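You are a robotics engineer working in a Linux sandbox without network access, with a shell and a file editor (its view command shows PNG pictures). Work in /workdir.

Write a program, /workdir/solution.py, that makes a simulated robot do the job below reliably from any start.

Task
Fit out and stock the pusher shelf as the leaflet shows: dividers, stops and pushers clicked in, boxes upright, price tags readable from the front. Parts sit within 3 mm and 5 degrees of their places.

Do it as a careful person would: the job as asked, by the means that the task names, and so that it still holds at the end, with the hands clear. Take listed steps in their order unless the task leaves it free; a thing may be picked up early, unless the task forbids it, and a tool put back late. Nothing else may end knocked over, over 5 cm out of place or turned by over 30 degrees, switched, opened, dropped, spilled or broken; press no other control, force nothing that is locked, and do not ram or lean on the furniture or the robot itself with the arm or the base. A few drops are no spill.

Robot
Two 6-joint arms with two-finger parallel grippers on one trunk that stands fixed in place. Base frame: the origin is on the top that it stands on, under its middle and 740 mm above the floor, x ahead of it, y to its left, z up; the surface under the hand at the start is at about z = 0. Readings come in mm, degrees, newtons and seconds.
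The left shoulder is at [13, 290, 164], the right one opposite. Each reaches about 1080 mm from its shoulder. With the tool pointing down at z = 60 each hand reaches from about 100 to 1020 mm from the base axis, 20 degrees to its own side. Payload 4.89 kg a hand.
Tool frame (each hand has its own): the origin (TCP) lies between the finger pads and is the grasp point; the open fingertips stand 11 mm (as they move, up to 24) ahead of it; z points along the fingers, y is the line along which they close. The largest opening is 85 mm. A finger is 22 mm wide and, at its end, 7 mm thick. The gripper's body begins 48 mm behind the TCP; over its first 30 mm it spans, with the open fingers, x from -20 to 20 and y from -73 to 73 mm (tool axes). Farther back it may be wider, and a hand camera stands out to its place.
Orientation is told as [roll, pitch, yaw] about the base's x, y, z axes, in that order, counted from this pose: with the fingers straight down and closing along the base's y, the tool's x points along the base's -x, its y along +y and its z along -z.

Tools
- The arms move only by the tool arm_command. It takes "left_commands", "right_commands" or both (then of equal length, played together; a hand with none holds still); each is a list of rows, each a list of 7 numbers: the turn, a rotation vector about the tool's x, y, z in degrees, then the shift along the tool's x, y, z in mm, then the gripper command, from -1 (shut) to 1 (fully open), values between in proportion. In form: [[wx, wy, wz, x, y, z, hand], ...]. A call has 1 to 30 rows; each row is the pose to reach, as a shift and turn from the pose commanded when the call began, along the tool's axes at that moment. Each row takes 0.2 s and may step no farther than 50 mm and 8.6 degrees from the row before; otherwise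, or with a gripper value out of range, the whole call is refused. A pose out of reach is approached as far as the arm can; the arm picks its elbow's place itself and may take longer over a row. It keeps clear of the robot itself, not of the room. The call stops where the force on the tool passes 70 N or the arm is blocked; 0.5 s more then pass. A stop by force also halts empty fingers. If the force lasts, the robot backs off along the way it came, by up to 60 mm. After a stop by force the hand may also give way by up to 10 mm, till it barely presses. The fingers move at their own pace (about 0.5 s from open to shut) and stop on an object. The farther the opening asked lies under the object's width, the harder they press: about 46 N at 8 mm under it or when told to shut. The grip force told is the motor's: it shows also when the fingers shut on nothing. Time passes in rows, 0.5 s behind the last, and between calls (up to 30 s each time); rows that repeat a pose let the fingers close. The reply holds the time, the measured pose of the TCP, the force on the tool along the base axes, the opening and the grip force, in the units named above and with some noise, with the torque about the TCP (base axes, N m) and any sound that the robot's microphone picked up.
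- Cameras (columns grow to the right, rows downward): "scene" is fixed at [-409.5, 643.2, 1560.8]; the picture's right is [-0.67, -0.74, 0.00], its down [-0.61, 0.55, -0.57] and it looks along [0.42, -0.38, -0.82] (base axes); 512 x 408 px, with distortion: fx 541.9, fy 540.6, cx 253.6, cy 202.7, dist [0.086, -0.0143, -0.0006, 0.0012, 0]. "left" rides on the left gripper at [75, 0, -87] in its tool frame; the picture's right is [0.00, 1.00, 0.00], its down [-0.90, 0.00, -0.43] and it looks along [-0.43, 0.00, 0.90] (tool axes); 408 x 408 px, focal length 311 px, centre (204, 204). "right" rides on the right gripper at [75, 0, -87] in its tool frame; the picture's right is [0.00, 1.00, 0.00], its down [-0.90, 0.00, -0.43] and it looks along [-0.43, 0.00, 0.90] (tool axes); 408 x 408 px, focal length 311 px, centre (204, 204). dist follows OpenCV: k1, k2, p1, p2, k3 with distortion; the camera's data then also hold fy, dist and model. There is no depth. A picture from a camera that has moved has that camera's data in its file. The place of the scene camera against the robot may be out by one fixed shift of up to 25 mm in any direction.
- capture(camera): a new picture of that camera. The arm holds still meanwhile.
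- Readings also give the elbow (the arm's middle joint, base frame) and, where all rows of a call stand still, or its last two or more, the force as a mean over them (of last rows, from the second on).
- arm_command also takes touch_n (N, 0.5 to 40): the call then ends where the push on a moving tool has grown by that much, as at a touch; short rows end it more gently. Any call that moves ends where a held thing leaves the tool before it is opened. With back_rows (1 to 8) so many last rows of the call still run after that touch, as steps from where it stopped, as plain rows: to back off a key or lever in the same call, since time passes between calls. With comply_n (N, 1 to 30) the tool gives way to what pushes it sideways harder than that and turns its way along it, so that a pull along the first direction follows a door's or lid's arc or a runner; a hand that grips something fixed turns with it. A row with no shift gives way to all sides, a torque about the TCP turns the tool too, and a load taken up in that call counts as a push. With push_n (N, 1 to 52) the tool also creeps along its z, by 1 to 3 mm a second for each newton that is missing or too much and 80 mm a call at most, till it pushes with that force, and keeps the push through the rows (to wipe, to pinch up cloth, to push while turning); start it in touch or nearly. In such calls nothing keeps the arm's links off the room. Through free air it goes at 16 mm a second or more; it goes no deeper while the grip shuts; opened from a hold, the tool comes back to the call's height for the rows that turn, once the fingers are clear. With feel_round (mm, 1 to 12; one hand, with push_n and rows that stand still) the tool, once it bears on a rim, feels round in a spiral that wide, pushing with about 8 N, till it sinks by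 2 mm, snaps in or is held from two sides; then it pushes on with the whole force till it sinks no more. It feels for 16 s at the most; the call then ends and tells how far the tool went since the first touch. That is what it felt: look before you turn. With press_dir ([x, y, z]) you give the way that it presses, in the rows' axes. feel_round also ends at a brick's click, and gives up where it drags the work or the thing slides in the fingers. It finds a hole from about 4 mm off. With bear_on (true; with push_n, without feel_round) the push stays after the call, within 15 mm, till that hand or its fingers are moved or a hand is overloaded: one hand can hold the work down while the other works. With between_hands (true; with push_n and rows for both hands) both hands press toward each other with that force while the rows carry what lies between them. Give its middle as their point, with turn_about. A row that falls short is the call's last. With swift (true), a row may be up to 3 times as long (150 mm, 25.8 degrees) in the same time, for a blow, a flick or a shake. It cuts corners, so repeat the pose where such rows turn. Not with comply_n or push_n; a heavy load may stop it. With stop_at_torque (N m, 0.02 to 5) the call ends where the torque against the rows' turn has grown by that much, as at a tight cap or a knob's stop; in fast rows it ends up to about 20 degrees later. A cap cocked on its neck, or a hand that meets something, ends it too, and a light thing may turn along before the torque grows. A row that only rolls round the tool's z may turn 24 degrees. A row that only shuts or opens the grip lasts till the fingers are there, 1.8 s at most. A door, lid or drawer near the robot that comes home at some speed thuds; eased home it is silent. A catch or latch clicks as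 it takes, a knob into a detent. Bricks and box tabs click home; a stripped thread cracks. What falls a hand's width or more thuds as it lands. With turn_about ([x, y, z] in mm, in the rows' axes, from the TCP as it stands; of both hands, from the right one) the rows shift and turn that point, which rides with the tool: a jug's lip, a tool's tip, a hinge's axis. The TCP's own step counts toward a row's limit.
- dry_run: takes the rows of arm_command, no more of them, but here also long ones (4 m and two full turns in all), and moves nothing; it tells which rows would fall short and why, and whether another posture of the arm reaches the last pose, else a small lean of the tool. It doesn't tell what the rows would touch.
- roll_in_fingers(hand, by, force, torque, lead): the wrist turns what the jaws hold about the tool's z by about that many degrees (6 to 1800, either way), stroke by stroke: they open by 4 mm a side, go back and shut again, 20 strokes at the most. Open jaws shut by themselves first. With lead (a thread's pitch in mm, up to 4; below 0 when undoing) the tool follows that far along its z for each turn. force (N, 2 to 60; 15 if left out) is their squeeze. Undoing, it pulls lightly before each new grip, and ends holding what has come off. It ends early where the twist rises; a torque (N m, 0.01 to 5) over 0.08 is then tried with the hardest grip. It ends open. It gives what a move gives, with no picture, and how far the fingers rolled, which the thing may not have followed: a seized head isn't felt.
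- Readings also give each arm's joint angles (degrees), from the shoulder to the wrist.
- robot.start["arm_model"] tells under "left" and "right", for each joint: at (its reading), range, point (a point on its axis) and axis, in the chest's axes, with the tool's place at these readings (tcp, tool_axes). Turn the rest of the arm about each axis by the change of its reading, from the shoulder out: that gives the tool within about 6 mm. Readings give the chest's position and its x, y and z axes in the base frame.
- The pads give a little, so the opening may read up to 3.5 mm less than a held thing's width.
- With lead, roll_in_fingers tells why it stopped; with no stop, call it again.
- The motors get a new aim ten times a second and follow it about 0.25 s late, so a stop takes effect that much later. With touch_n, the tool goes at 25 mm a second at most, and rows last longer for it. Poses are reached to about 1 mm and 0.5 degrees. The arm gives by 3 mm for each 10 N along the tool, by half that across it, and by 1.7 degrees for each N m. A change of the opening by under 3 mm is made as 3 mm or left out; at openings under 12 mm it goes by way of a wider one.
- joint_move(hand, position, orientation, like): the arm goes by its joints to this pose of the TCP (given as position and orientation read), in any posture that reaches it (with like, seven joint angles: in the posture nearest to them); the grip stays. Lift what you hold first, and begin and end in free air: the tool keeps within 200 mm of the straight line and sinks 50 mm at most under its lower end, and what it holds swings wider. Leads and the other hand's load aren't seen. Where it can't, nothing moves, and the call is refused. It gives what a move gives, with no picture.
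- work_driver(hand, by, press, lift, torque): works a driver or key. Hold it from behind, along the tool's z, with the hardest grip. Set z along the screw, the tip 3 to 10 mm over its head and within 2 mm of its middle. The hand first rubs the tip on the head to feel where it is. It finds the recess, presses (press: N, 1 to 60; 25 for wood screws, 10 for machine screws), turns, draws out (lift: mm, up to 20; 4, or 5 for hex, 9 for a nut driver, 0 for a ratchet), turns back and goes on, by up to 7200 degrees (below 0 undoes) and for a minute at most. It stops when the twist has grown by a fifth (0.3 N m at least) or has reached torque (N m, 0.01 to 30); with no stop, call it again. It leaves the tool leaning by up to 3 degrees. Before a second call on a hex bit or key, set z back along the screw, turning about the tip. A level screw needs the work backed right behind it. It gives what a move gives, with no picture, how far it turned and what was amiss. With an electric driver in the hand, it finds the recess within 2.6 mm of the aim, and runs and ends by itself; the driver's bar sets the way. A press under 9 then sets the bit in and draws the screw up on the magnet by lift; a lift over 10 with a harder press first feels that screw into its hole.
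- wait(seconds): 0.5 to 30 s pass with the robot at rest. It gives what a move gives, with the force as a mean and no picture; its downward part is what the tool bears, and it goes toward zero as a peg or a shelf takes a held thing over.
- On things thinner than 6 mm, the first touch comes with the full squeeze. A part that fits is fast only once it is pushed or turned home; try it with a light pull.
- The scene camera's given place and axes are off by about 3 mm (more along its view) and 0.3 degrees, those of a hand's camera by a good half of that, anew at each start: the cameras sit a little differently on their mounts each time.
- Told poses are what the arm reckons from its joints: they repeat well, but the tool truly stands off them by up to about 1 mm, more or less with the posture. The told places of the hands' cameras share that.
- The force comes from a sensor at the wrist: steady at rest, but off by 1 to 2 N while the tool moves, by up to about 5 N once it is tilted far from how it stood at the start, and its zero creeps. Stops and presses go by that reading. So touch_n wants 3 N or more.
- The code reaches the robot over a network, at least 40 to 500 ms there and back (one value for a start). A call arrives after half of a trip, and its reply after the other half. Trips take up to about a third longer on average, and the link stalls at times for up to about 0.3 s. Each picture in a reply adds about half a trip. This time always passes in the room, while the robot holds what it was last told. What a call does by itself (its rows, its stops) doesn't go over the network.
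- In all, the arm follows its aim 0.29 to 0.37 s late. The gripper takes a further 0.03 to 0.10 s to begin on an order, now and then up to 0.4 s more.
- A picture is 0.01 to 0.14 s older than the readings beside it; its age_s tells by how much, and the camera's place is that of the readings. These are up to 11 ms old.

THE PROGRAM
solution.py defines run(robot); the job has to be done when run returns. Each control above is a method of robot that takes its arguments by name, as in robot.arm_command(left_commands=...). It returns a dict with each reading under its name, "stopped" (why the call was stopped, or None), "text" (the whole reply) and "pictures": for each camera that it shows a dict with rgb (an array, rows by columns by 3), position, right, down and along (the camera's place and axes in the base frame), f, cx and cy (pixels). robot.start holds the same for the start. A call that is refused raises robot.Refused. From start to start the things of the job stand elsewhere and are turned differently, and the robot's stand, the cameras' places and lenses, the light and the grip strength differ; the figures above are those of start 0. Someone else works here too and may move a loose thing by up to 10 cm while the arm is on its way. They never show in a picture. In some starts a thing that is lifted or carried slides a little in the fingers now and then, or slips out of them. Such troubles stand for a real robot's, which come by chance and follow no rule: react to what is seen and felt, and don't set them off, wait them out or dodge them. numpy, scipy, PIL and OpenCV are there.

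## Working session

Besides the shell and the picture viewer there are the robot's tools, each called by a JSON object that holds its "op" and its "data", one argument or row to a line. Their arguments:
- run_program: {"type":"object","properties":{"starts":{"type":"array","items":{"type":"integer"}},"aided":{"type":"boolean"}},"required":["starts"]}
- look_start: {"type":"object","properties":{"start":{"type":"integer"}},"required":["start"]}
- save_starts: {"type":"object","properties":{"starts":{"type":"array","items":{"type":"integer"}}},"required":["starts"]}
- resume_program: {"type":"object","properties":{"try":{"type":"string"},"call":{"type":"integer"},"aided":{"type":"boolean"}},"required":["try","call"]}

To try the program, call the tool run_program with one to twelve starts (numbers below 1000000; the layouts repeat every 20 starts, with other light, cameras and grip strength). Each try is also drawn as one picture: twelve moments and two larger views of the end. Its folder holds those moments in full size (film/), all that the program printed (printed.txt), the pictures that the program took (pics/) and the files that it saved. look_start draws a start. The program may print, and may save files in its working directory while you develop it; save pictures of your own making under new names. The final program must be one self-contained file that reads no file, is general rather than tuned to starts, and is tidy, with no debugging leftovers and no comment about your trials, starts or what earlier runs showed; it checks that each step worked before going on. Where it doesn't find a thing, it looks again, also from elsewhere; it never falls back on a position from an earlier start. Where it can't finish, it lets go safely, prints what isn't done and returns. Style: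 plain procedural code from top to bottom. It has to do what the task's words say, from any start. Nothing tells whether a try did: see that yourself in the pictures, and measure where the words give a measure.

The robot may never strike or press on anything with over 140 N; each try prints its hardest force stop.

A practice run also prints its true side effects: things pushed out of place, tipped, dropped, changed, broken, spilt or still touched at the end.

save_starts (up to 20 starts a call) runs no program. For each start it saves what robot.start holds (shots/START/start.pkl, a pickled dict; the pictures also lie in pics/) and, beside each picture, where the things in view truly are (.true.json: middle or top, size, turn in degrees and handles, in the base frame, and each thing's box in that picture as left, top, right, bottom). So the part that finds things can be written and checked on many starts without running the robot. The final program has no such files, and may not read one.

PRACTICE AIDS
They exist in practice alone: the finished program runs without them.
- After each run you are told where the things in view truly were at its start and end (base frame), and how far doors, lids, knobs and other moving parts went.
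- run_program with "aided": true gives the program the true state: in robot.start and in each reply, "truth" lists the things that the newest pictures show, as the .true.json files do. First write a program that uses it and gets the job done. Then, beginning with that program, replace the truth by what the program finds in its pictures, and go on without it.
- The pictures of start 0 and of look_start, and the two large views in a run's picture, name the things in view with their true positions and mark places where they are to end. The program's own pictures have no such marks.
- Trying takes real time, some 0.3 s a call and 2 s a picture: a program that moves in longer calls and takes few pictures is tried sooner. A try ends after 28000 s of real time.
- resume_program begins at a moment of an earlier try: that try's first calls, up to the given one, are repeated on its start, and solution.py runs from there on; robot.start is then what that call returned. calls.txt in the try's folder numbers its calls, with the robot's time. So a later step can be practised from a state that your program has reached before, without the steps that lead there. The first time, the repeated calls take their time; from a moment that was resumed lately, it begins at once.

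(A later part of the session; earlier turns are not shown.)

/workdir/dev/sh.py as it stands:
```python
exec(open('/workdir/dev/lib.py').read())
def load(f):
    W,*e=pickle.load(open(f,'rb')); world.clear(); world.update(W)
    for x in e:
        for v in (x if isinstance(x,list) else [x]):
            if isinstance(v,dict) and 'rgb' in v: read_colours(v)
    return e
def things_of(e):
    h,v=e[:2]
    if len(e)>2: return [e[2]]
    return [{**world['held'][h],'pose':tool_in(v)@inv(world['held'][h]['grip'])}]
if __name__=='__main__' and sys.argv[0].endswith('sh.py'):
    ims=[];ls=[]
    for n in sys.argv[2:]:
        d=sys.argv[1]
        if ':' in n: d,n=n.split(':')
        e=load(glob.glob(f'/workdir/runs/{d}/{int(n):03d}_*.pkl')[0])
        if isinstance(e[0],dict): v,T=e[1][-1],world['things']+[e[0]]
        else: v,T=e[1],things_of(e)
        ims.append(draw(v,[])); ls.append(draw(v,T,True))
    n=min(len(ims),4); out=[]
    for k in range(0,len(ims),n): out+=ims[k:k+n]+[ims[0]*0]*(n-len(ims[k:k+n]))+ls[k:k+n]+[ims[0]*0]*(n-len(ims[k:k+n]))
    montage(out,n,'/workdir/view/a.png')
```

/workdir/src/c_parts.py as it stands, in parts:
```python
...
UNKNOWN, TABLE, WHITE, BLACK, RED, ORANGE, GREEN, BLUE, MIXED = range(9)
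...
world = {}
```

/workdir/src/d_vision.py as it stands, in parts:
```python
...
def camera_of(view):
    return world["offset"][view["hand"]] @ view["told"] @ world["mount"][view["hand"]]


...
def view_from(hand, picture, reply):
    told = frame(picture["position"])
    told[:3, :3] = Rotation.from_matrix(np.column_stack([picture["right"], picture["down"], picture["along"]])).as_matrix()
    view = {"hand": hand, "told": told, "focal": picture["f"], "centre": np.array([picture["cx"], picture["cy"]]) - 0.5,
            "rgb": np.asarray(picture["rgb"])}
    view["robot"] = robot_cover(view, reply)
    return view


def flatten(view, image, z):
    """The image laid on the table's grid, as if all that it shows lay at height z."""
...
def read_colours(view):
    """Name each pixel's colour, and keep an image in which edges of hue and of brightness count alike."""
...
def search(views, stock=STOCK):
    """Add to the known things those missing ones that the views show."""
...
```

{"op": "run_program", "data": {
  "starts": [0,3,7,1,5,19,13,16],
  "aided": true
}}

```text
start 0: the program ran to its end; ended at 1185 s after 773 calls; force stops 0; side effects: none; picture: runs/015_start0/film.png
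truly, at the start (base frame, mm): mini zip bag box middle [281.0, -316.0, 45.0], turned -99.0 degrees; mini zip bag box middle [458.0, -319.0, 45.0], turned -152.0 degrees; red price tag middle [255.0, -480.0, 8.0], turned -62.0 degrees; ice cube bag box middle [368.0, -343.0, 45.0], turned 179.0 degrees; ice cube bag box middle [477.0, -429.0, 45.0], turned -71.0 degrees; blue price tag middle [107.0, -138.0, 8.0], turned -106.0 degrees; bag clip box middle [286.0, -239.0, 45.0], turned -49.0 degrees; bag clip box middle [414.0, -228.0, 45.0], turned -86.0 degrees; green price tag middle [334.0, -403.0, 8.0], turned -93.0 degrees; shelf divider middle [113.0, 114.0, 27.0], turned 31.0 degrees; shelf divider middle [202.0, 207.0, 27.0], turned -5.0 degrees; shelf divider middle [303.0, 220.0, 27.0], turned -4.0 degrees; shelf divider middle [420.0, 188.0, 27.0], turned -14.0 degrees; lane pusher middle [233.0, 346.0, 18.0], turned 29.0 degrees; front stop middle [439.0, 311.0, 18.0], turned -6.0 degrees; lane pusher middle [299.0, 337.0, 33.0], turned -90.0 degrees
truly, at the end (base frame, mm): mini zip bag box middle [295.0, 24.0, 73.0], turned -90.0 degrees; mini zip bag box middle [329.0, 24.0, 73.0], turned -90.0 degrees; red price tag middle [232.0, 25.0, 30.0], turned -90.0 degrees; ice cube bag box middle [329.0, -47.0, 73.0], turned 90.0 degrees; ice cube bag box middle [295.0, -48.0, 73.0], turned -89.0 degrees; blue price tag middle [232.0, -48.0, 30.0], turned -90.0 degrees; bag clip box middle [329.0, -119.0, 73.0], turned -90.0 degrees; bag clip box middle [295.0, -120.0, 73.0], turned -90.0 degrees; green price tag middle [232.0, -120.0, 30.0], turned -90.0 degrees; shelf divider middle [349.0, -12.0, 49.0], turned 90.0 degrees; shelf divider middle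 [349.0, 60.0, 49.0], turned -90.0 degrees; shelf divider middle [349.0, -156.0, 49.0], turned -90.0 degrees; shelf divider middle [349.0, -84.0, 49.0], turned -90.0 degrees; front stop middle [277.0, -120.0, 40.0], turned -90.0 degrees; lane pusher middle [370.0, -120.0, 55.0], turned -90.0 degrees; front stop middle [277.0, -48.0, 40.0], turned -90.0 degrees
The green box slipped out of the right hand.

start 3: the program ran to its end; ended at 820 s after 573 calls; force stops 0; side effects: none; picture: runs/015_start3/film.png
truly, at the start (base frame, mm): mini zip bag box middle [316.0, -326.0, 45.0], turned -95.0 degrees; mini zip bag box middle [487.0, -286.0, 45.0], turned -81.0 degrees; red price tag middle [221.0, -452.0, 8.0], turned -67.0 degrees; ice cube bag box middle [389.0, -336.0, 45.0], turned -113.0 degrees; ice cube bag box middle [405.0, -431.0, 45.0], turned -7.0 degrees; blue price tag middle [200.0, -270.0, 8.0], turned 25.0 degrees; bag clip box middle [307.0, -252.0, 45.0], turned -87.0 degrees; bag clip box middle [404.0, -251.0, 45.0], turned -114.0 degrees; green price tag middle [116.0, -244.0, 8.0], turned -81.0 degrees; shelf divider middle [188.0, 214.0, 27.0], turned -19.0 degrees; shelf divider middle [280.0, 218.0, 27.0], turned -7.0 degrees; shelf divider middle [438.0, 189.0, 27.0], turned -16.0 degrees; shelf divider middle [359.0, 217.0, 27.0], turned -12.0 degrees; front stop middle [259.0, 450.0, 18.0], turned -12.0 degrees; front stop middle [394.0, 329.0, 18.0], turned -16.0 degrees; lane pusher middle [289.0, 345.0, 33.0], turned -98.0 degrees
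truly, at the end (base frame, mm): mini zip bag box middle [331.0, 25.0, 73.0], turned -90.0 degrees; mini zip bag box middle [297.0, 25.0, 73.0], turned -90.0 degrees; red price tag middle [232.0, 24.0, 30.0], turned -89.0 degrees; ice cube bag box middle [297.0, -47.0, 73.0], turned -90.0 degrees; ice cube bag box middle [329.0, -47.0, 73.0], turned -90.0 degrees; blue price tag middle [233.0, -48.0, 30.0], turned -90.0 degrees; bag clip box middle [296.0, -119.0, 73.0], turned -90.0 degrees; bag clip box middle [329.0, -119.0, 73.0], turned -90.0 degrees; green price tag middle [232.0, -119.0, 30.0], turned -90.0 degrees; shelf divider middle [349.0, 60.0, 49.0], turned -90.0 degrees; shelf divider middle [349.0, -156.0, 49.0], turned -90.0 degrees; shelf divider middle [349.0, -84.0, 49.0], turned -90.0 degrees; shelf divider middle [349.0, -12.0, 49.0], turned -90.0 degrees; front stop middle [277.0, -48.0, 40.0], turned -90.0 degrees; lane pusher middle [370.0, -120.0, 55.0], turned -90.0 degrees; front stop middle [277.0, 24.0, 40.0], turned -90.0 degrees

start 7: the program ran to its end; ended at 1100 s after 683 calls; force stops 0; side effects: none; picture: runs/015_start7/film.png
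truly, at the start (base frame, mm): mini zip bag box middle [291.0, -384.0, 45.0], turned -76.0 degrees; mini zip bag box middle [464.0, -379.0, 45.0], turned -82.0 degrees; ice cube bag box middle [321.0, -545.0, 45.0], turned -88.0 degrees; ice cube bag box middle [440.0, -462.0, 45.0], turned -2.0 degrees; blue price tag middle [160.0, -252.0, 8.0], turned -77.0 degrees; bag clip box middle [278.0, -304.0, 45.0], turned -84.0 degrees; bag clip box middle [400.0, -303.0, 45.0], turned -64.0 degrees; shelf divider middle [126.0, 34.0, 27.0], turned 12.0 degrees; shelf divider middle [228.0, 154.0, 27.0], turned 35.0 degrees; shelf divider middle [332.0, 139.0, 5.0], turned -174.0 degrees; shelf divider middle [389.0, 160.0, 27.0], turned 2.0 degrees; front stop middle [202.0, 310.0, 6.0], turned 6.0 degrees; lane pusher middle [135.0, 266.0, 33.0], turned -89.0 degrees; front stop middle [292.0, 389.0, 18.0], turned 2.0 degrees; lane pusher middle [307.0, 279.0, 33.0], turned -101.0 degrees; front stop middle [498.0, 284.0, 6.0], turned -29.0 degrees
truly, at the end (base frame, mm): mini zip bag box middle [296.0, -26.0, 73.0], turned -90.0 degrees; mini zip bag box middle [329.0, -26.0, 73.0], turned -90.0 degrees; red price tag middle [232.0, -26.0, 30.0], turned -90.0 degrees; ice cube bag box middle [330.0, -98.0, 73.0], turned -90.0 degrees; ice cube bag box middle [296.0, -98.0, 73.0], turned -90.0 degrees; blue price tag middle [232.0, -98.0, 30.0], turned -90.0 degrees; bag clip box middle [297.0, -170.0, 73.0], turned -90.0 degrees; bag clip box middle [330.0, -169.0, 73.0], turned -90.0 degrees; green price tag middle [232.0, -169.0, 30.0], turned -90.0 degrees; shelf divider middle [349.0, -62.0, 49.0], turned 90.0 degrees; shelf divider middle [349.0, -206.0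, 49.0], turned 90.0 degrees; shelf divider middle [349.0, 10.0, 49.0], turned 90.0 degrees; shelf divider middle [349.0, -134.0, 49.0], turned 90.0 degrees; front stop middle [277.0, -170.0, 40.0], turned -90.0 degrees; lane pusher middle [370.0, -170.0, 55.0], turned -90.0 degrees; front stop middle [277.0, -26.0, 40.0], turned 90.0 degrees

start 1: the program ran to its end; ended at 888 s after 563 calls; force stops 0; side effects: none; picture: runs/015_start1/film.png
truly, at the start (base frame, mm): mini zip bag box middle [298.0, -329.0, 45.0], turned -168.0 degrees; mini zip bag box middle [439.0, -241.0, 45.0], turned -78.0 degrees; red price tag middle [209.0, -407.0, 8.0], turned 143.0 degrees; ice cube bag box middle [308.0, -461.0, 45.0], turned -95.0 degrees; ice cube bag box middle [425.0, -337.0, 45.0], turned -60.0 degrees; blue price tag middle [122.0, -208.0, 8.0], turned -145.0 degrees; bag clip box middle [317.0, -253.0, 45.0], turned -106.0 degrees; bag clip box middle [373.0, -243.0, 45.0], turned -87.0 degrees; green price tag middle [204.0, -329.0, 8.0], turned -154.0 degrees; shelf divider middle [128.0, 135.0, 27.0], turned 3.0 degrees; shelf divider middle [227.0, 182.0, 27.0], turned -13.0 degrees; shelf divider middle [293.0, 195.0, 27.0], turned -8.0 degrees; shelf divider middle [400.0, 186.0, 27.0], turned 31.0 degrees; front stop middle [290.0, 442.0, 18.0], turned 4.0 degrees; lane pusher middle [122.0, 294.0, 18.0], turned 159.0 degrees; front stop middle [355.0, 294.0, 18.0], turned 25.0 degrees
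truly, at the end (base frame, mm): mini zip bag box middle [328.0, 23.0, 73.0], turned -90.0 degrees; mini zip bag box middle [296.0, 24.0, 73.0], turned -90.0 degrees; red price tag middle [231.0, 24.0, 30.0], turned -90.0 degrees; ice cube bag box middle [296.0, -48.0, 73.0], turned -90.0 degrees; ice cube bag box middle [329.0, -47.0, 73.0], turned -91.0 degrees; blue price tag middle [232.0, -48.0, 30.0], turned -90.0 degrees; bag clip box middle [296.0, -120.0, 73.0], turned -90.0 degrees; bag clip box middle [330.0, -122.0, 73.0], turned -90.0 degrees; green price tag middle [231.0, -120.0, 30.0], turned -90.0 degrees; shelf divider middle [349.0, 60.0, 49.0], turned 90.0 degrees; shelf divider middle [349.0, -156.0, 49.0], turned -90.0 degrees; shelf divider middle [349.0, -84.0, 49.0], turned -90.0 degrees; shelf divider middle [349.0, -12.0, 49.0], turned 90.0 degrees; front stop middle [277.0, -120.0, 40.0], turned 90.0 degrees; lane pusher middle [370.0, -120.0, 55.0], turned -90.0 degrees; front stop middle [277.0, -48.0, 40.0], turned 90.0 degrees
solution.py:1162: RuntimeWarning: divide by zero encountered in scalar divide
  options += [(cost + 20 / min(room, 10) - 2, second)] * int(room > 4)

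start 5: the program ran to its end; ended at 1240 s after 1171 calls; force stops 0; side effects: push pusher0 is still touched; picture: runs/015_start5/film.png
truly, at the start (base frame, mm): mini zip bag box middle [325.0, -287.0, 45.0], turned -92.0 degrees; mini zip bag box middle [408.0, -279.0, 45.0], turned -75.0 degrees; red price tag middle [179.0, -386.0, 8.0], turned 169.0 degrees; ice cube bag box middle [286.0, -432.0, 45.0], turned 24.0 degrees; ice cube bag box middle [437.0, -411.0, 45.0], turned -88.0 degrees; blue price tag middle [193.0, -168.0, 8.0], turned -99.0 degrees; bag clip box middle [300.0, -209.0, 45.0], turned -63.0 degrees; bag clip box middle [367.0, -196.0, 45.0], turned -98.0 degrees; shelf divider middle [135.0, 203.0, 27.0], turned -6.0 degrees; shelf divider middle [221.0, 199.0, 27.0], turned -29.0 degrees; shelf divider middle [330.0, 261.0, 27.0], turned -8.0 degrees; shelf divider middle [403.0, 251.0, 27.0], turned 12.0 degrees; front stop middle [220.0, 448.0, 6.0], turned -172.0 degrees; lane pusher middle [223.0, 355.0, 18.0], turned -165.0 degrees; front stop middle [376.0, 383.0, 18.0], turned -24.0 degrees; lane pusher middle [316.0, 383.0, 33.0], turned -93.0 degrees
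truly, at the end (base frame, mm): mini zip bag box middle [325.0, -287.0, 45.0], turned -92.0 degrees; mini zip bag box middle [408.0, -279.0, 45.0], turned -75.0 degrees; red price tag middle [232.0, 74.0, 30.0], turned -89.0 degrees; ice cube bag box middle [351.0, -520.0, 45.0], turned 90.0 degrees; ice cube bag box middle [437.0, -411.0, 45.0], turned -88.0 degrees; blue price tag middle [232.0, 2.0, 30.0], turned -90.0 degrees; bag clip box middle [300.0, -209.0, 45.0], turned -63.0 degrees; bag clip box middle [367.0, -196.0, 45.0], turned -98.0 degrees; green price tag middle [232.0, -70.0, 30.0], turned -90.0 degrees; shelf divider middle [349.0, 38.0, 49.0], turned -90.0 degrees; shelf divider middle [349.0, -106.0, 49.0], turned -90.0 degrees; shelf divider middle [349.0, -34.0, 49.0], turned -90.0 degrees; shelf divider middle [349.0, 110.0, 49.0], turned 90.0 degrees; front stop middle [220.0, 448.0, 6.0], turned -172.0 degrees; lane pusher middle [44.0, -247.0, 632.0], turned -45.0 degrees; front stop middle [277.0, 74.0, 40.0], turned -90.0 degrees
The white divider slipped out of the left hand.
The white divider slipped out of the left hand.
The black pusher slipped out of the left hand.
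The black pusher slipped out of the left hand.
Not done: there is no spot for the black pusher

start 19: the program ran to its end; ended at 1121 s after 692 calls; force stops 0; side effects: none; picture: runs/015_start19/film.png
truly, at the start (base frame, mm): mini zip bag box middle [287.0, -332.0, 45.0], turned -75.0 degrees; mini zip bag box middle [403.0, -348.0, 45.0], turned -97.0 degrees; red price tag middle [347.0, -345.0, 8.0], turned -89.0 degrees; ice cube bag box middle [283.0, -456.0, 45.0], turned -55.0 degrees; ice cube bag box middle [421.0, -450.0, 45.0], turned 65.0 degrees; blue price tag middle [111.0, -163.0, 8.0], turned -84.0 degrees; bag clip box middle [312.0, -244.0, 45.0], turned -69.0 degrees; bag clip box middle [411.0, -260.0, 45.0], turned -82.0 degrees; shelf divider middle [123.0, 89.0, 27.0], turned -9.0 degrees; shelf divider middle [240.0, 200.0, 5.0], turned 6.0 degrees; shelf divider middle [334.0, 213.0, 5.0], turned 13.0 degrees; shelf divider middle [456.0, 203.0, 27.0], turned -13.0 degrees; lane pusher middle [92.0, 298.0, 33.0], turned -99.0 degrees; front stop middle [387.0, 438.0, 18.0], turned 2.0 degrees; lane pusher middle [268.0, 345.0, 33.0], turned -75.0 degrees; front stop middle [309.0, 413.0, 18.0], turned 39.0 degrees
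truly, at the end (base frame, mm): mini zip bag box middle [295.0, 24.0, 73.0], turned -90.0 degrees; mini zip bag box middle [329.0, 25.0, 73.0], turned -90.0 degrees; red price tag middle [232.0, 25.0, 30.0], turned -90.0 degrees; ice cube bag box middle [296.0, -49.0, 73.0], turned -89.0 degrees; ice cube bag box middle [329.0, -47.0, 73.0], turned 90.0 degrees; blue price tag middle [232.0, -48.0, 30.0], turned -90.0 degrees; bag clip box middle [296.0, -120.0, 73.0], turned -90.0 degrees; bag clip box middle [330.0, -120.0, 73.0], turned -90.0 degrees; green price tag middle [233.0, -120.0, 30.0], turned -90.0 degrees; shelf divider middle [349.0, -84.0, 49.0], turned -90.0 degrees; shelf divider middle [349.0, 60.0, 49.0], turned 90.0 degrees; shelf divider middle [349.0, -12.0, 49.0], turned 90.0 degrees; shelf divider middle [349.0, -156.0, 49.0], turned -90.0 degrees; front stop middle [277.0, -120.0, 40.0], turned 90.0 degrees; lane pusher middle [92.0, 298.0, 33.0], turned -99.0 degrees; front stop middle [277.0, 24.0, 40.0], turned 90.0 degrees
Not done: no hand can get at a black pusher

start 13: the program ran to its end; ended at 1052 s after 666 calls; force stops 0; side effects: none; picture: runs/015_start13/film.png
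truly, at the start (base frame, mm): mini zip bag box middle [154.0, -169.0, 45.0], turned -130.0 degrees; mini zip bag box middle [395.0, -250.0, 45.0], turned -78.0 degrees; red price tag middle [140.0, -264.0, 8.0], turned -98.0 degrees; ice cube bag box middle [298.0, -291.0, 45.0], turned -104.0 degrees; ice cube bag box middle [362.0, -371.0, 45.0], turned 53.0 degrees; blue price tag middle [141.0, -48.0, 8.0], turned -81.0 degrees; bag clip box middle [307.0, -199.0, 45.0], turned -99.0 degrees; bag clip box middle [391.0, -141.0, 45.0], turned -89.0 degrees; green price tag middle [249.0, -150.0, 8.0], turned -110.0 degrees; shelf divider middle [99.0, 182.0, 27.0], turned -33.0 degrees; shelf divider middle [222.0, 269.0, 27.0], turned -36.0 degrees; shelf divider middle [324.0, 301.0, 27.0], turned -4.0 degrees; shelf divider middle [416.0, 280.0, 27.0], turned -3.0 degrees; front stop middle [176.0, 523.0, 18.0], turned 13.0 degrees; lane pusher middle [299.0, 437.0, 33.0], turned -90.0 degrees; front stop middle [517.0, 378.0, 18.0], turned -24.0 degrees
truly, at the end (base frame, mm): mini zip bag box middle [154.0, -169.0, 45.0], turned -130.0 degrees; mini zip bag box middle [296.0, 124.0, 73.0], turned -90.0 degrees; red price tag middle [233.0, 123.0, 30.0], turned -90.0 degrees; ice cube bag box middle [296.0, 52.0, 73.0], turned -90.0 degrees; ice cube bag box middle [363.0, -369.0, 45.0], turned 50.0 degrees; blue price tag middle [232.0, 52.0, 30.0], turned -90.0 degrees; bag clip box middle [296.0, -20.0, 73.0], turned -90.0 degrees; bag clip box middle [391.0, -141.0, 45.0], turned -89.0 degrees; green price tag middle [232.0, -20.0, 30.0], turned -90.0 degrees; shelf divider middle [349.0, 88.0, 49.0], turned -90.0 degrees; shelf divider middle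 [349.0, 160.0, 49.0], turned -90.0 degrees; shelf divider middle [349.0, 16.0, 49.0], turned -90.0 degrees; shelf divider middle [349.0, -56.0, 49.0], turned -90.0 degrees; front stop middle [277.0, 52.0, 40.0], turned 90.0 degrees; lane pusher middle [234.0, 428.0, 18.0], turned -171.0 degrees; front stop middle [277.0, -20.0, 40.0], turned -90.0 degrees
Not done: no blue box could be brought to its place

start 16: the program ran to its end; ended at 1496 s after 1087 calls; force stops 0; side effects: none; picture: runs/015_start16/film.png
truly, at the start (base frame, mm): mini zip bag box middle [311.0, -246.0, 45.0], turned 175.0 degrees; mini zip bag box middle [455.0, -157.0, 45.0], turned -121.0 degrees; red price tag middle [121.0, -201.0, 8.0], turned 11.0 degrees; ice cube bag box middle [309.0, -324.0, 45.0], turned -113.0 degrees; ice cube bag box middle [457.0, -333.0, 45.0], turned -92.0 degrees; blue price tag middle [207.0, -154.0, 8.0], turned -111.0 degrees; bag clip box middle [308.0, -181.0, 45.0], turned -97.0 degrees; bag clip box middle [389.0, -123.0, 45.0], turned -105.0 degrees; green price tag middle [231.0, -293.0, 8.0], turned -77.0 degrees; shelf divider middle [204.0, 225.0, 27.0], turned -25.0 degrees; shelf divider middle [271.0, 288.0, 27.0], turned 0.0 degrees; shelf divider middle [330.0, 304.0, 27.0], turned 5.0 degrees; shelf divider middle [383.0, 280.0, 27.0], turned 9.0 degrees; front stop middle [139.0, 510.0, 18.0], turned -5.0 degrees; lane pusher middle [209.0, 379.0, 18.0], turned -7.0 degrees; front stop middle [234.0, 465.0, 6.0], turned 123.0 degrees
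truly, at the end (base frame, mm): mini zip bag box middle [329.0, 124.0, 73.0], turned 90.0 degrees; mini zip bag box middle [297.0, 124.0, 73.0], turned -90.0 degrees; red price tag middle [232.0, 123.0, 30.0], turned -90.0 degrees; ice cube bag box middle [329.0, 51.0, 73.0], turned -90.0 degrees; ice cube bag box middle [296.0, 52.0, 73.0], turned -90.0 degrees; blue price tag middle [232.0, 51.0, 30.0], turned -90.0 degrees; bag clip box middle [296.0, -21.0, 73.0], turned -90.0 degrees; bag clip box middle [328.0, -20.0, 73.0], turned -90.0 degrees; green price tag middle [232.0, -21.0, 30.0], turned -90.0 degrees; shelf divider middle [349.0, 88.0, 49.0], turned -90.0 degrees; shelf divider middle [349.0, 160.0, 49.0], turned -90.0 degrees; shelf divider middle [349.0, -56.0, 49.0], turned 90.0 degrees; shelf divider middle [349.0, 16.0, 49.0], turned 90.0 degrees; front stop middle [277.0, 52.0, 40.0], turned 90.0 degrees; lane pusher middle [209.0, 379.0, 18.0], turned -7.0 degrees; front stop middle [277.0, -20.0, 40.0], turned -90.0 degrees
solution.py:1162: RuntimeWarning: divide by zero encountered in scalar divide
  options += [(cost + 20 / min(room, 10) - 2, second)] * int(room > 4)
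Not done: no hand can get at a black pusher
```

View /workdir/runs/015_start7/film.png

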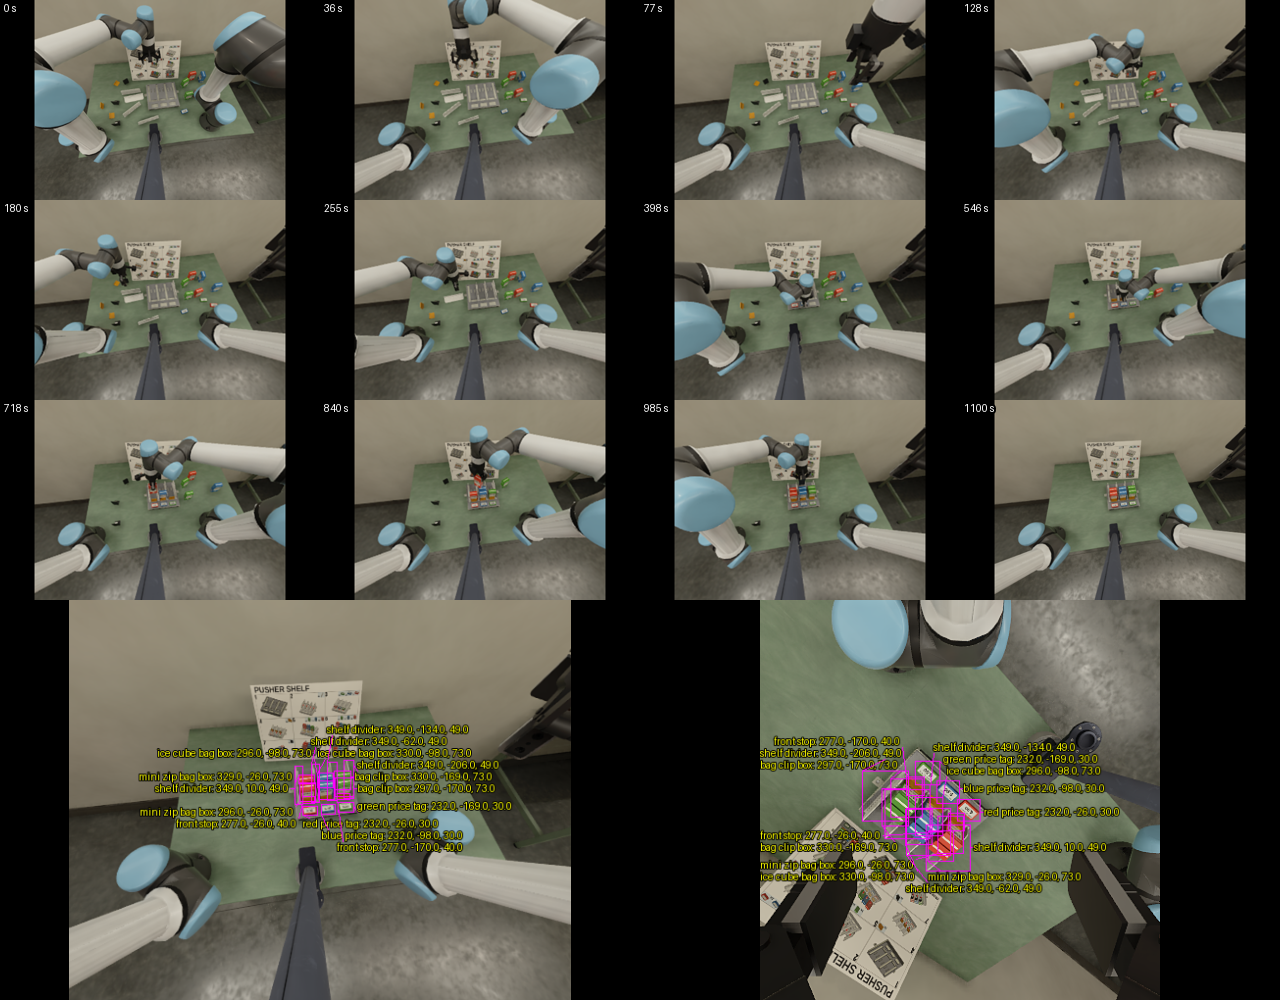

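```bash
cd /workdir && cat > dev/lg.py <<'E'
import sys,re
# compact log: lg.py RUN [from-regex] [n lines]
t=open(f'/workdir/runs/{sys.argv[1]}/log.txt').read().splitlines()
if len(sys.argv)>2: t=t[next(i for i,l in enumerate(t) if re.search(sys.argv[2],l)):]
t=[l for l in t if 'track True' not in l and 'take -> True' not in l and 'heard snap' not in l]
for l in t[:int(sys.argv[3]) if len(sys.argv)>3 else 999]:
    l=re.sub(r'\[(\d+)s c(\d+)\] *',r'c\2 ',l); l=re.sub(r' +',' ',l).replace('[ ','[').replace(' ]',']').replace('. ',' ').replace('.]',']').replace('-0 ','0 ')
    l=re.sub(r' n\w+ s[\d.]+','',l); print(l[:150])
E
python3 dev/lg.py 015_start19 "FILL pusher"; echo; python3 dev/lg.py 015_start13 "FILL box blue \(6" 30
```

```text
c488 FILL pusher black (47, 72.0, -6.0) real 1611
c492 take left>shelf black pusher (403.2,336.8,33.0) yaw 3.2 tilt 0 w18 open30 tilt 8->8 tip[1.4 0 17.5] way1 cost 2.1
c502 grip [0.5 0.8 -1.3] [0.1 -0.2 0] 68 1.0 54 TRUE [-71 -273 -124] yaw -4 tilt 0/0
c505 grip [0.4 0.6 -0.6] [0 -0.1 0] 32 0.76 55 TRUE [-40 0 -100] yaw 0 tilt 0/0
c508 lower 1.4 [0.2, 0.7, -0.3]
c509 click True [0.6 -1 -2.5] [-0.4 0.4 -0.1] [-9.9, 4.7, 44.4]
c513 confirm True [1.6 3.5 0] [0 0 -0.5] 4 0.1 56 TRUE [-21 36 -6] yaw 0 tilt 0/0
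c513 FILL pusher black (47, 0.0, -6.0) real 1702
c515 take left>shelf black pusher (268.6,345.0,33.0) yaw 15.5 tilt 0 w18 open30 tilt 15->15 tip[-1.8 0 20.2] way1 cost 2.4
c517 find_lost [('pusher', 3)]
c535 track False black pusher (268.6,345.0,33.0) yaw 15.5 tilt 0 57
c535 take -> False 85.1 0.0
c538 take left>shelf black pusher (268.3,344.8,33.0) yaw 15.2 tilt 0 w18 open30 tilt 15->15 tip[-1.8 0 20.2] way1 cost 4.4
c540 find_lost [('pusher', 3)]
c558 track False black pusher (268.3,344.8,33.0) yaw 15.2 tilt 0 58
c558 take -> False 85.1 0.0
c563 take right>shelf black pusher (268.2,344.8,33.0) yaw 15.0 tilt 0 w18 open30 tilt 8->8 tip[1.4 0 17.5] way1 cost 4.6
c565 find_lost [('pusher', 3)]
c585 track False black pusher (268.2,344.8,33.0) yaw 15.0 tilt 0 59
c585 take -> False 85.1 0.1
c591 take right>shelf black pusher (268.3,344.9,33.0) yaw 15.1 tilt 0 w18 open30 tilt 8->8 tip[1.4 0 17.5] way1 cost 4.6
c601 grip [-0.4 0.1 -2] [0 -4.9 -0] 27 1.0 60 TRUE [0 0 -1] yaw 0 tilt 0/0
c604 grip [-0.1 0.2 -0.3] [0 -2.3 0] 17 0.68 61 TRUE [0 0 0] yaw 0 tilt 0/0
c607 lower 1.0 [-0.7, -1.2, 1.3]
c608 click True [0.1 -0.4 -1.5] [-0.1 0.4 -0] [-10.8, -8.0, 46.3]
c612 confirm True [4.9 1 0] [0 0 4] 7 0.07 62 TRUE [0 0 0] yaw 0 tilt 0/0
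c612 FILL pusher black (47, -72.0, -6.0) real 2053
c692 END real 2145 cpu 81

c397 FILL box blue (6, 0.0, 0) real 1159
c399 take right>shelf blue box (362.2,-370.7,45.0) yaw -36.0 tilt 0 w56 open68 tilt 0->0 tip[0 0 55.5] way1 cost 1.5
c409 take -> False 68.0 0.1
c412 take right>shelf blue box (361.6,-370.7,45.0) yaw -37.2 tilt 0 w56 open68 tilt 0->0 tip[0 0 55.5] way1 cost 1.5
 stopped: stopped in row 1 (right hand): the held thing left the tool; the commanded pose is now the measured one
c422 take -> False 68.4 0.0
c425 take right>shelf blue box (360.6,-370.7,45.0) yaw -37.2 tilt 0 w56 open68 tilt 0->0 tip[0 0 73] way1 cost 1.8
c427 find_lost [('box', 7)]
c445 track False blue box (360.6,-370.7,45.0) yaw -37.2 tilt 0 43
c445 take -> False 85.2 0.1
c447 take right>shelf blue box (359.5,-373.0,45.0) yaw 142.2 tilt 0 w56 open68 tilt 0->0 tip[0 0 73] way1 cost 1.8
c449 find_lost [('box', 7)]
c468 track False blue box (359.5,-373.0,45.0) yaw 142.2 tilt 0 44
c468 take -> False 85.2 0.0
c471 take right>shelf blue box (359.4,-373.1,45.0) yaw -37.8 tilt 0 w56 open68 tilt 23->22 tip[-1.7 0 55.8] way1 cost 2.4
c481 take -> False 68.4 0.0
c484 take right>shelf blue box (362.4,-370.8,45.0) yaw -40.8 tilt 0 w56 open68 tilt 23->22 tip[-1.7 0 55.8] way1 cost 2.4
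c488 find_lost [('box', 7)]
c507 track False blue box (363.0,-369.8,45.0) yaw -38.4 tilt 0 45
c508 take -> False 85.2 0.2
c510 take right>shelf blue box (360.3,-372.1,45.0) yaw 141.0 tilt 0 w56 open68 tilt 23->23 tip[3.8 0 70.8] way1 cost 2.6
c514 find_lost [('box', 7)]
c533 track False blue box (360.6,-372.2,45.0) yaw 141.0 tilt 0 46
c534 take -> False 85.2 0.1
c537 take right>shelf blue box (360.3,-372.1,45.0) yaw 141.0 tilt 0 w56 open68 tilt 23->23 tip[2.7 0 73.5] way1 cost 2.7
c547 take -> False 68.4 0.2
c550 take right>shelf blue box (363.4,-370.1,45.0) yaw 137.9 tilt 0 w56 open68 tilt 22->22 tip[-2.7 0 73.5] way1 cost 2.7
c551 track False blue box (358.9,-369.2,45.0) yaw 137.9 tilt 0 47
c551 take -> False 85.2 0.0
c554 take right>shelf blue box (358.9,-369.2,45.0) yaw 137.9 tilt 0 w56 open68 tilt 23->22 tip[-0.4 0 79.1] way1 cost 2.9
```

```bash
cd /workdir && awk '$1>=403 && $1<=422' runs/015_start13/moves.txt | sed 's/{.*} -> //' | cut -c1-210 | awk '{$5=$6=$7=$8=$9=$10="";print}'; python3 dev/sh.py 015_start13 43 44 015_start19:57 015_start19:59
```

```text
403 597.3 right 1       0.6] [361.8, -371.2, 112.1] [0.1, -0.1, -36.0] F [-0.4, 0.5, 1.3] T [-0.08, -0.05, 0.0] o 68.0 0.0 None
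404 598.3 right 1       0.6] [361.9, -371.0, 112.8] [-0.3, 0.3, -37.1] F [-0.4, 0.3, 1.2] T [-0.05, -0.04, 0.02] o 68.0 0.1 None
405 600.6 right 4       0.6] [361.9, -371.3, 75.0] [0.1, -0.1, -37.5] F [-0.3, 0.5, 1.0] T [-0.08, -0.04, -0.01] o 68.0 0.1 None
406 601.8 right 1       0.26] [361.8, -371.3, 75.0] [0.1, -0.1, -37.5] F [-0.2, 0.4, 1.4] T [-0.08, -0.03, -0.01] o 55.6 5.8 None
407 603.0 right 1       0.6] [361.8, -371.3, 75.0] [0.2, -0.1, -37.5] F [-0.1, 0.5, 1.1] T [-0.09, -0.02, -0.01] o 68.0 0.0 None
408 604.3 right 3       0.6] [361.6, -371.2, 113.0] [-0.2, 0.2, -37.1] F [-0.3, 0.4, 0.6] T [-0.06, -0.03, 0.0] o 68.0 0.0 None
409 605.4 right 1       0.6] [361.4, -371.2, 157.1] [-0.2, 0.2, -37.0] F [0.1, 0.3, 0.4] T [-0.05, 0.02, -0.01] o 68.0 0.1 None
410 dry_run every row      
411 611.8 right 21       1.0] [361.7, -371.7, 197.7] [-0.2, -0.1, 88.7] F [-0.1, 0.3, 0.4] T [-0.06, 0.01, -0.01] o 85.2 0.0 None
412 614.4 right 9       1.0] [361.7, -371.9, 216.1] [0.0, 0.0, 143.0] F [-0.2, 0.1, 0.5] T [-0.02, 0.0, 0.01] o 85.2 0.0 None
413 capture        
414 616.3 right 4       1.0] [361.8, -371.2, 115.4] [0.0, 0.0, 143.0] F [-0.4, 0.2, 1.0] T [-0.04, -0.05, 0.01] o 85.2 0.1 None
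415 capture        
416 617.7 right 1       0.6] [361.8, -371.1, 115.4] [0.0, 0.0, 143.0] F [-0.4, 0.1, 1.0] T [-0.04, -0.04, 0.0] o 68.0 0.2 None
417 618.6 right 1       0.6] [360.9, -371.5, 115.4] [0.0, 0.0, 143.0] F [-0.1, 0.3, 0.7] T [-0.06, 0.0, 0.01] o 68.0 0.0 None
418 621.0 right 4       0.6] [361.0, -371.6, 75.6] [0.0, 0.0, 142.5] F [-0.4, 0.1, 0.7] T [-0.02, -0.04, 0.0] o 68.0 0.0 None
419 622.9 right 1       0.26] [360.9, -371.6, 75.6] [0.0, 0.0, 142.4] F [0.0, 0.3, 0.8] T [-0.05, 0.01, 0.01] o 53.6 0.0 None stopped in row 1 (right hand): the held thing left the
420 624.2 right 1       0.6] [360.9, -371.6, 75.6] [0.0, 0.0, 142.5] F [-0.3, 0.1, 0.9] T [-0.02, -0.02, 0.01] o 68.4 0.0 None
421 625.6 right 3       0.6] [360.7, -371.7, 115.2] [0.0, 0.1, 142.9] F [-0.2, 0.5, 0.4] T [-0.09, -0.01, -0.01] o 68.4 0.0 None
422 626.6 right 1       0.6] [360.6, -371.4, 157.1] [0.0, 0.1, 143.0] F [0.0, 0.5, 0.7] T [-0.07, 0.01, -0.02] o 68.4 0.0 None
```

View /workdir/view/a.png

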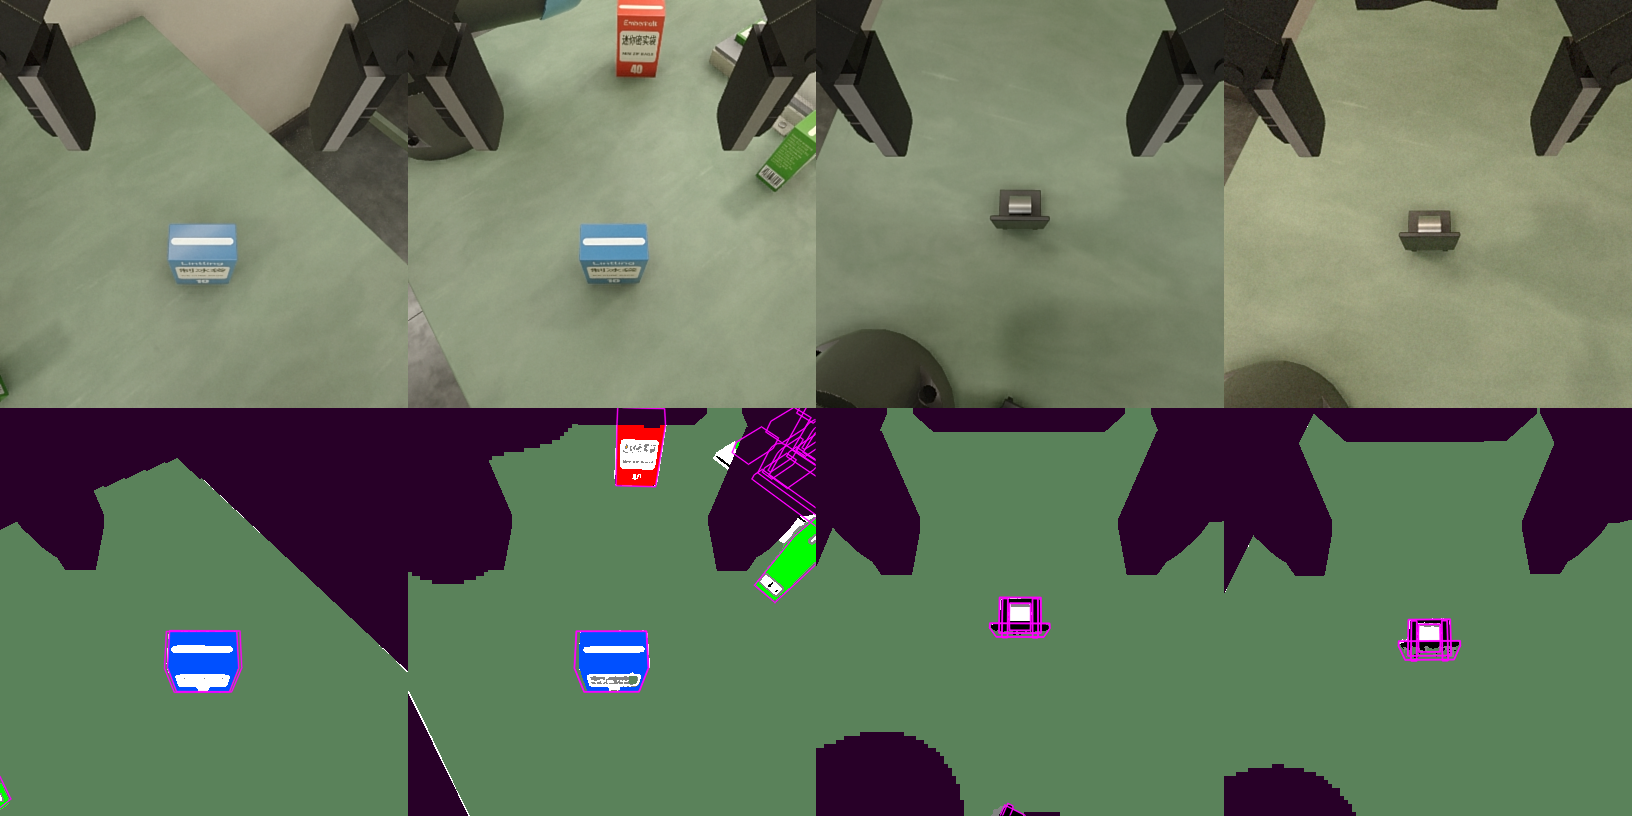

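```bash
cd /workdir && for s in 0 1 3 7 13 16 19; do echo -n "$s: "; grep -A7 "take.* box" runs/015_start$s/log.txt | grep "take ->" | awk '{printf "%s/%s ", $6,$7}' ; echo; done; ls runs/015_start13/pics | awk -F_ '$1>455 && $1<500' | grep png | tr '\n' ' '; grep -n capture runs/015_start13/moves.txt | awk -F: '{n++; if ($2+0>=399 && $2+0<=428) print n,$2}'; cat > /tmp/c.py <<'E'
import glob,cv2,sys,os,numpy as np
d='/workdir/runs/015_start13'
caps=[int(l.split()[0]) for l in open(d+'/moves.txt') if ' capture' in l]
fs=sorted(glob.glob(d+'/pics/*.png'),key=lambda f:int(os.path.basename(f).split('_')[0]))
fs=[f for f in fs if not os.path.basename(f).startswith('000')]
print(len(caps),len(fs))
ims=[cv2.resize(cv2.imread(fs[caps.index(c)])[::-1,::-1][60:330,70:340],None,fx=1.5,fy=1.5) for c in caps if 399<c<416]
cv2.imwrite('/workdir/view/a.png',np.hstack(ims))
E
python3 /tmp/c.py
```

```text
0: 29.7/6.8 29.7/8.4 85.1/0.1 85.1/0.1 29.7/8.4 68.0/0.1 55.2/7.7 68.0/0.1 55.2/7.9 84.8/0.2 68.0/0.1 55.2/7.4 
1: 29.6/13.7 84.8/0.1 29.6/9.2 29.6/8.4 55.1/7.5 55.1/7.3 55.1/8.4 
3: 29.6/15.1 29.6/9.5 29.6/9.0 29.6/14.1 55.8/8.1 55.8/9.1 55.4/12.0 
7: 29.6/6.6 42.5/0.1 29.6/6.5 29.6/6.9 55.8/6.1 68.2/0.0 55.8/6.4 68.2/0.0 55.4/6.4 
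13: 29.6/9.9 29.6/8.0 29.6/7.5 68.0/0.1 68.4/0.0 85.2/0.1 85.2/0.0 68.4/0.0 85.2/0.2 85.2/0.1 68.4/0.2 85.2/0.0 85.2/0.0 85.2/0.0 68.4/0.1 85.2/0.0 85.2/0.2 
16: 29.6/12.7 29.6/12.8 29.6/12.9 55.1/8.4 55.1/11.1 55.1/8.2 
19: 29.6/12.5 29.6/8.4 29.6/12.5 55.3/10.9 55.7/8.4 55.3/11.2 
459_right.png 461_right.png 472_right.png 477_right.png 480_right.png 483_right.png 487_right.png 492_right.png 495_right.png 90 400 capture 
91 402 capture 
92 413 capture 
93 415 capture 
94 426 capture 
153 153
```

View /workdir/view/a.png

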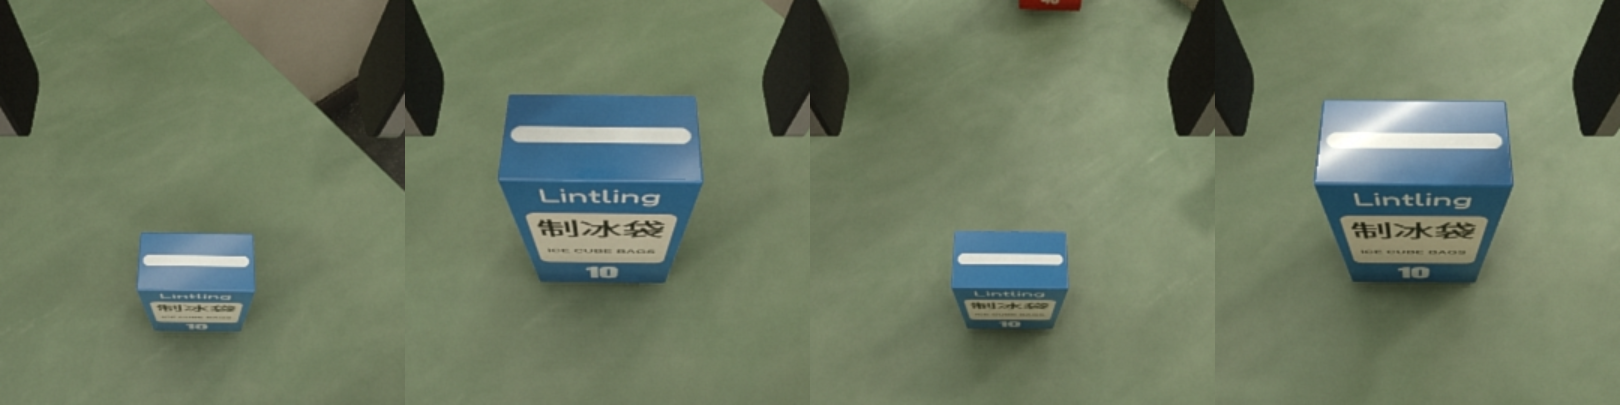

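```bash
cd /workdir && cat > /tmp/c.py <<'E'
import sys; sys.argv=['x']
exec(open('/workdir/dev/sh.py').read())
d='/workdir/runs/015_start13'
load(glob.glob(d+'/043*.pkl')[0])
caps=[int(l.split()[0]) for l in open(d+'/moves.txt') if ' capture' in l]
fs=sorted(glob.glob(d+'/pics/*.png'),key=lambda f:int(os.path.basename(f).split('_')[0]))
fs=[f for f in fs if not os.path.basename(f).startswith('000')]
ims=[]
for c in caps:
    if c<399: continue
    f=fs[caps.index(c)]; j=json.load(open(f[:-4]+'.json'))
    if abs(j['position'][2]-202)>25: continue
    im=cv2.imread(f); v=view_from('right',{**j,'rgb':im[...,::-1].copy()},world['reply']); v['robot'][:]=False; read_colours(v)
    m=cv2.morphologyEx(np.uint8(v['label']==BLUE),cv2.MORPH_CLOSE,np.ones((15,15)))
    top=flatten(v,m,90)
    w=m.sum(1).max(); r=m.sum(1).argmax()
    cam=camera_of(v); ray=cam[:3,:3]@np.array([0,(r-204)/311,1]); depth=(90-cam[2,3])/ray[2]
    print(c,round(j['position'][2]),w,round(w*depth/j['f'],1))
    ims.append(cv2.resize(im[::-1,::-1][60:330,70:340],None,fx=1.5,fy=1.5))
cv2.imwrite('/workdir/view/a.png',np.hstack(ims[1:5]))
E
python3 /tmp/c.py; grep -h "o 5[0-6]\.[0-9]" runs/015_start13/moves.txt | awk '$1>400' | sed 's/{.*T//' | cut -c1-150; grep -h "o 5[0-6]\.[0-9]" runs/015_start0/moves.txt | grep " 0.26\]" | sed 's/{.*T//' | awk '{print $1,$(NF-2),$(NF-1),$NF}' | head -30 | tr '\n' ';'
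```

```text
402 198 139 56.1
415 202 133 54.9
474 221 124 53.3
513 177 127 51.5
557 189 116 51.8
582 202 126 52.2
609 199 130 52.6
643 219 113 52.4
406 601.8 right 1 [0.0, 0.0, 0.0, -0.0, -0.0, 0.0, 0.26]  [-0.08, -0.03, -0.01] o 55.6 5.8 None 
419 622.9 right 1 [-0.0, -0.0, -0.0, -0.0, -0.0, 0.0, 0.26]  [-0.05, 0.01, 0.01] o 53.6 0.0 None stopped in row 1 (right hand): the held thing left th
478 725.9 right 1 [0.0, 0.0, -0.0, 0.0, -0.0, 0.0, 0.26]  [-0.1, -0.12, -0.01] o 53.6 1.1 None 
544 841.3 right 1 [0.0, 0.0, -0.0, 0.0, -0.0, 0.0, 0.26]  [-0.04, -0.19, -0.01] o 53.6 1.9 None 
613 962.7 right 1 [-0.0, 0.0, -0.0, 0.0, -0.0, 0.0, 0.26]  [-0.01, 0.01, -0.01] o 53.2 0.1 None 
454 55.7 5.6 None;467 55.2 7.5 None;468 55.2 7.9 None;469 55.2 7.7 None;472 55.2 7.6 None;473 55.2 7.6 None;475 55.2 7.6 None;476 55.2 8.0 None;477 the tool got;491 55.7 5.8 None;504 55.2 7.9 None;505 55.2 7.7 None;506 55.2 7.9 None;509 55.2 8.0 None;511 55.2 7.7 None;512 55.2 8.2 None;513 the tool got;553 55.7 5.8 None;565 55.2 8.0 None;566 55.2 8.2 None;567 55.2 7.4 None;570 55.2 7.8 None;571 55.2 7.5 None;572 55.2 8.0 None;574 55.2 8.2 None;575 55.2 8.2 None;576 the tool got;
```

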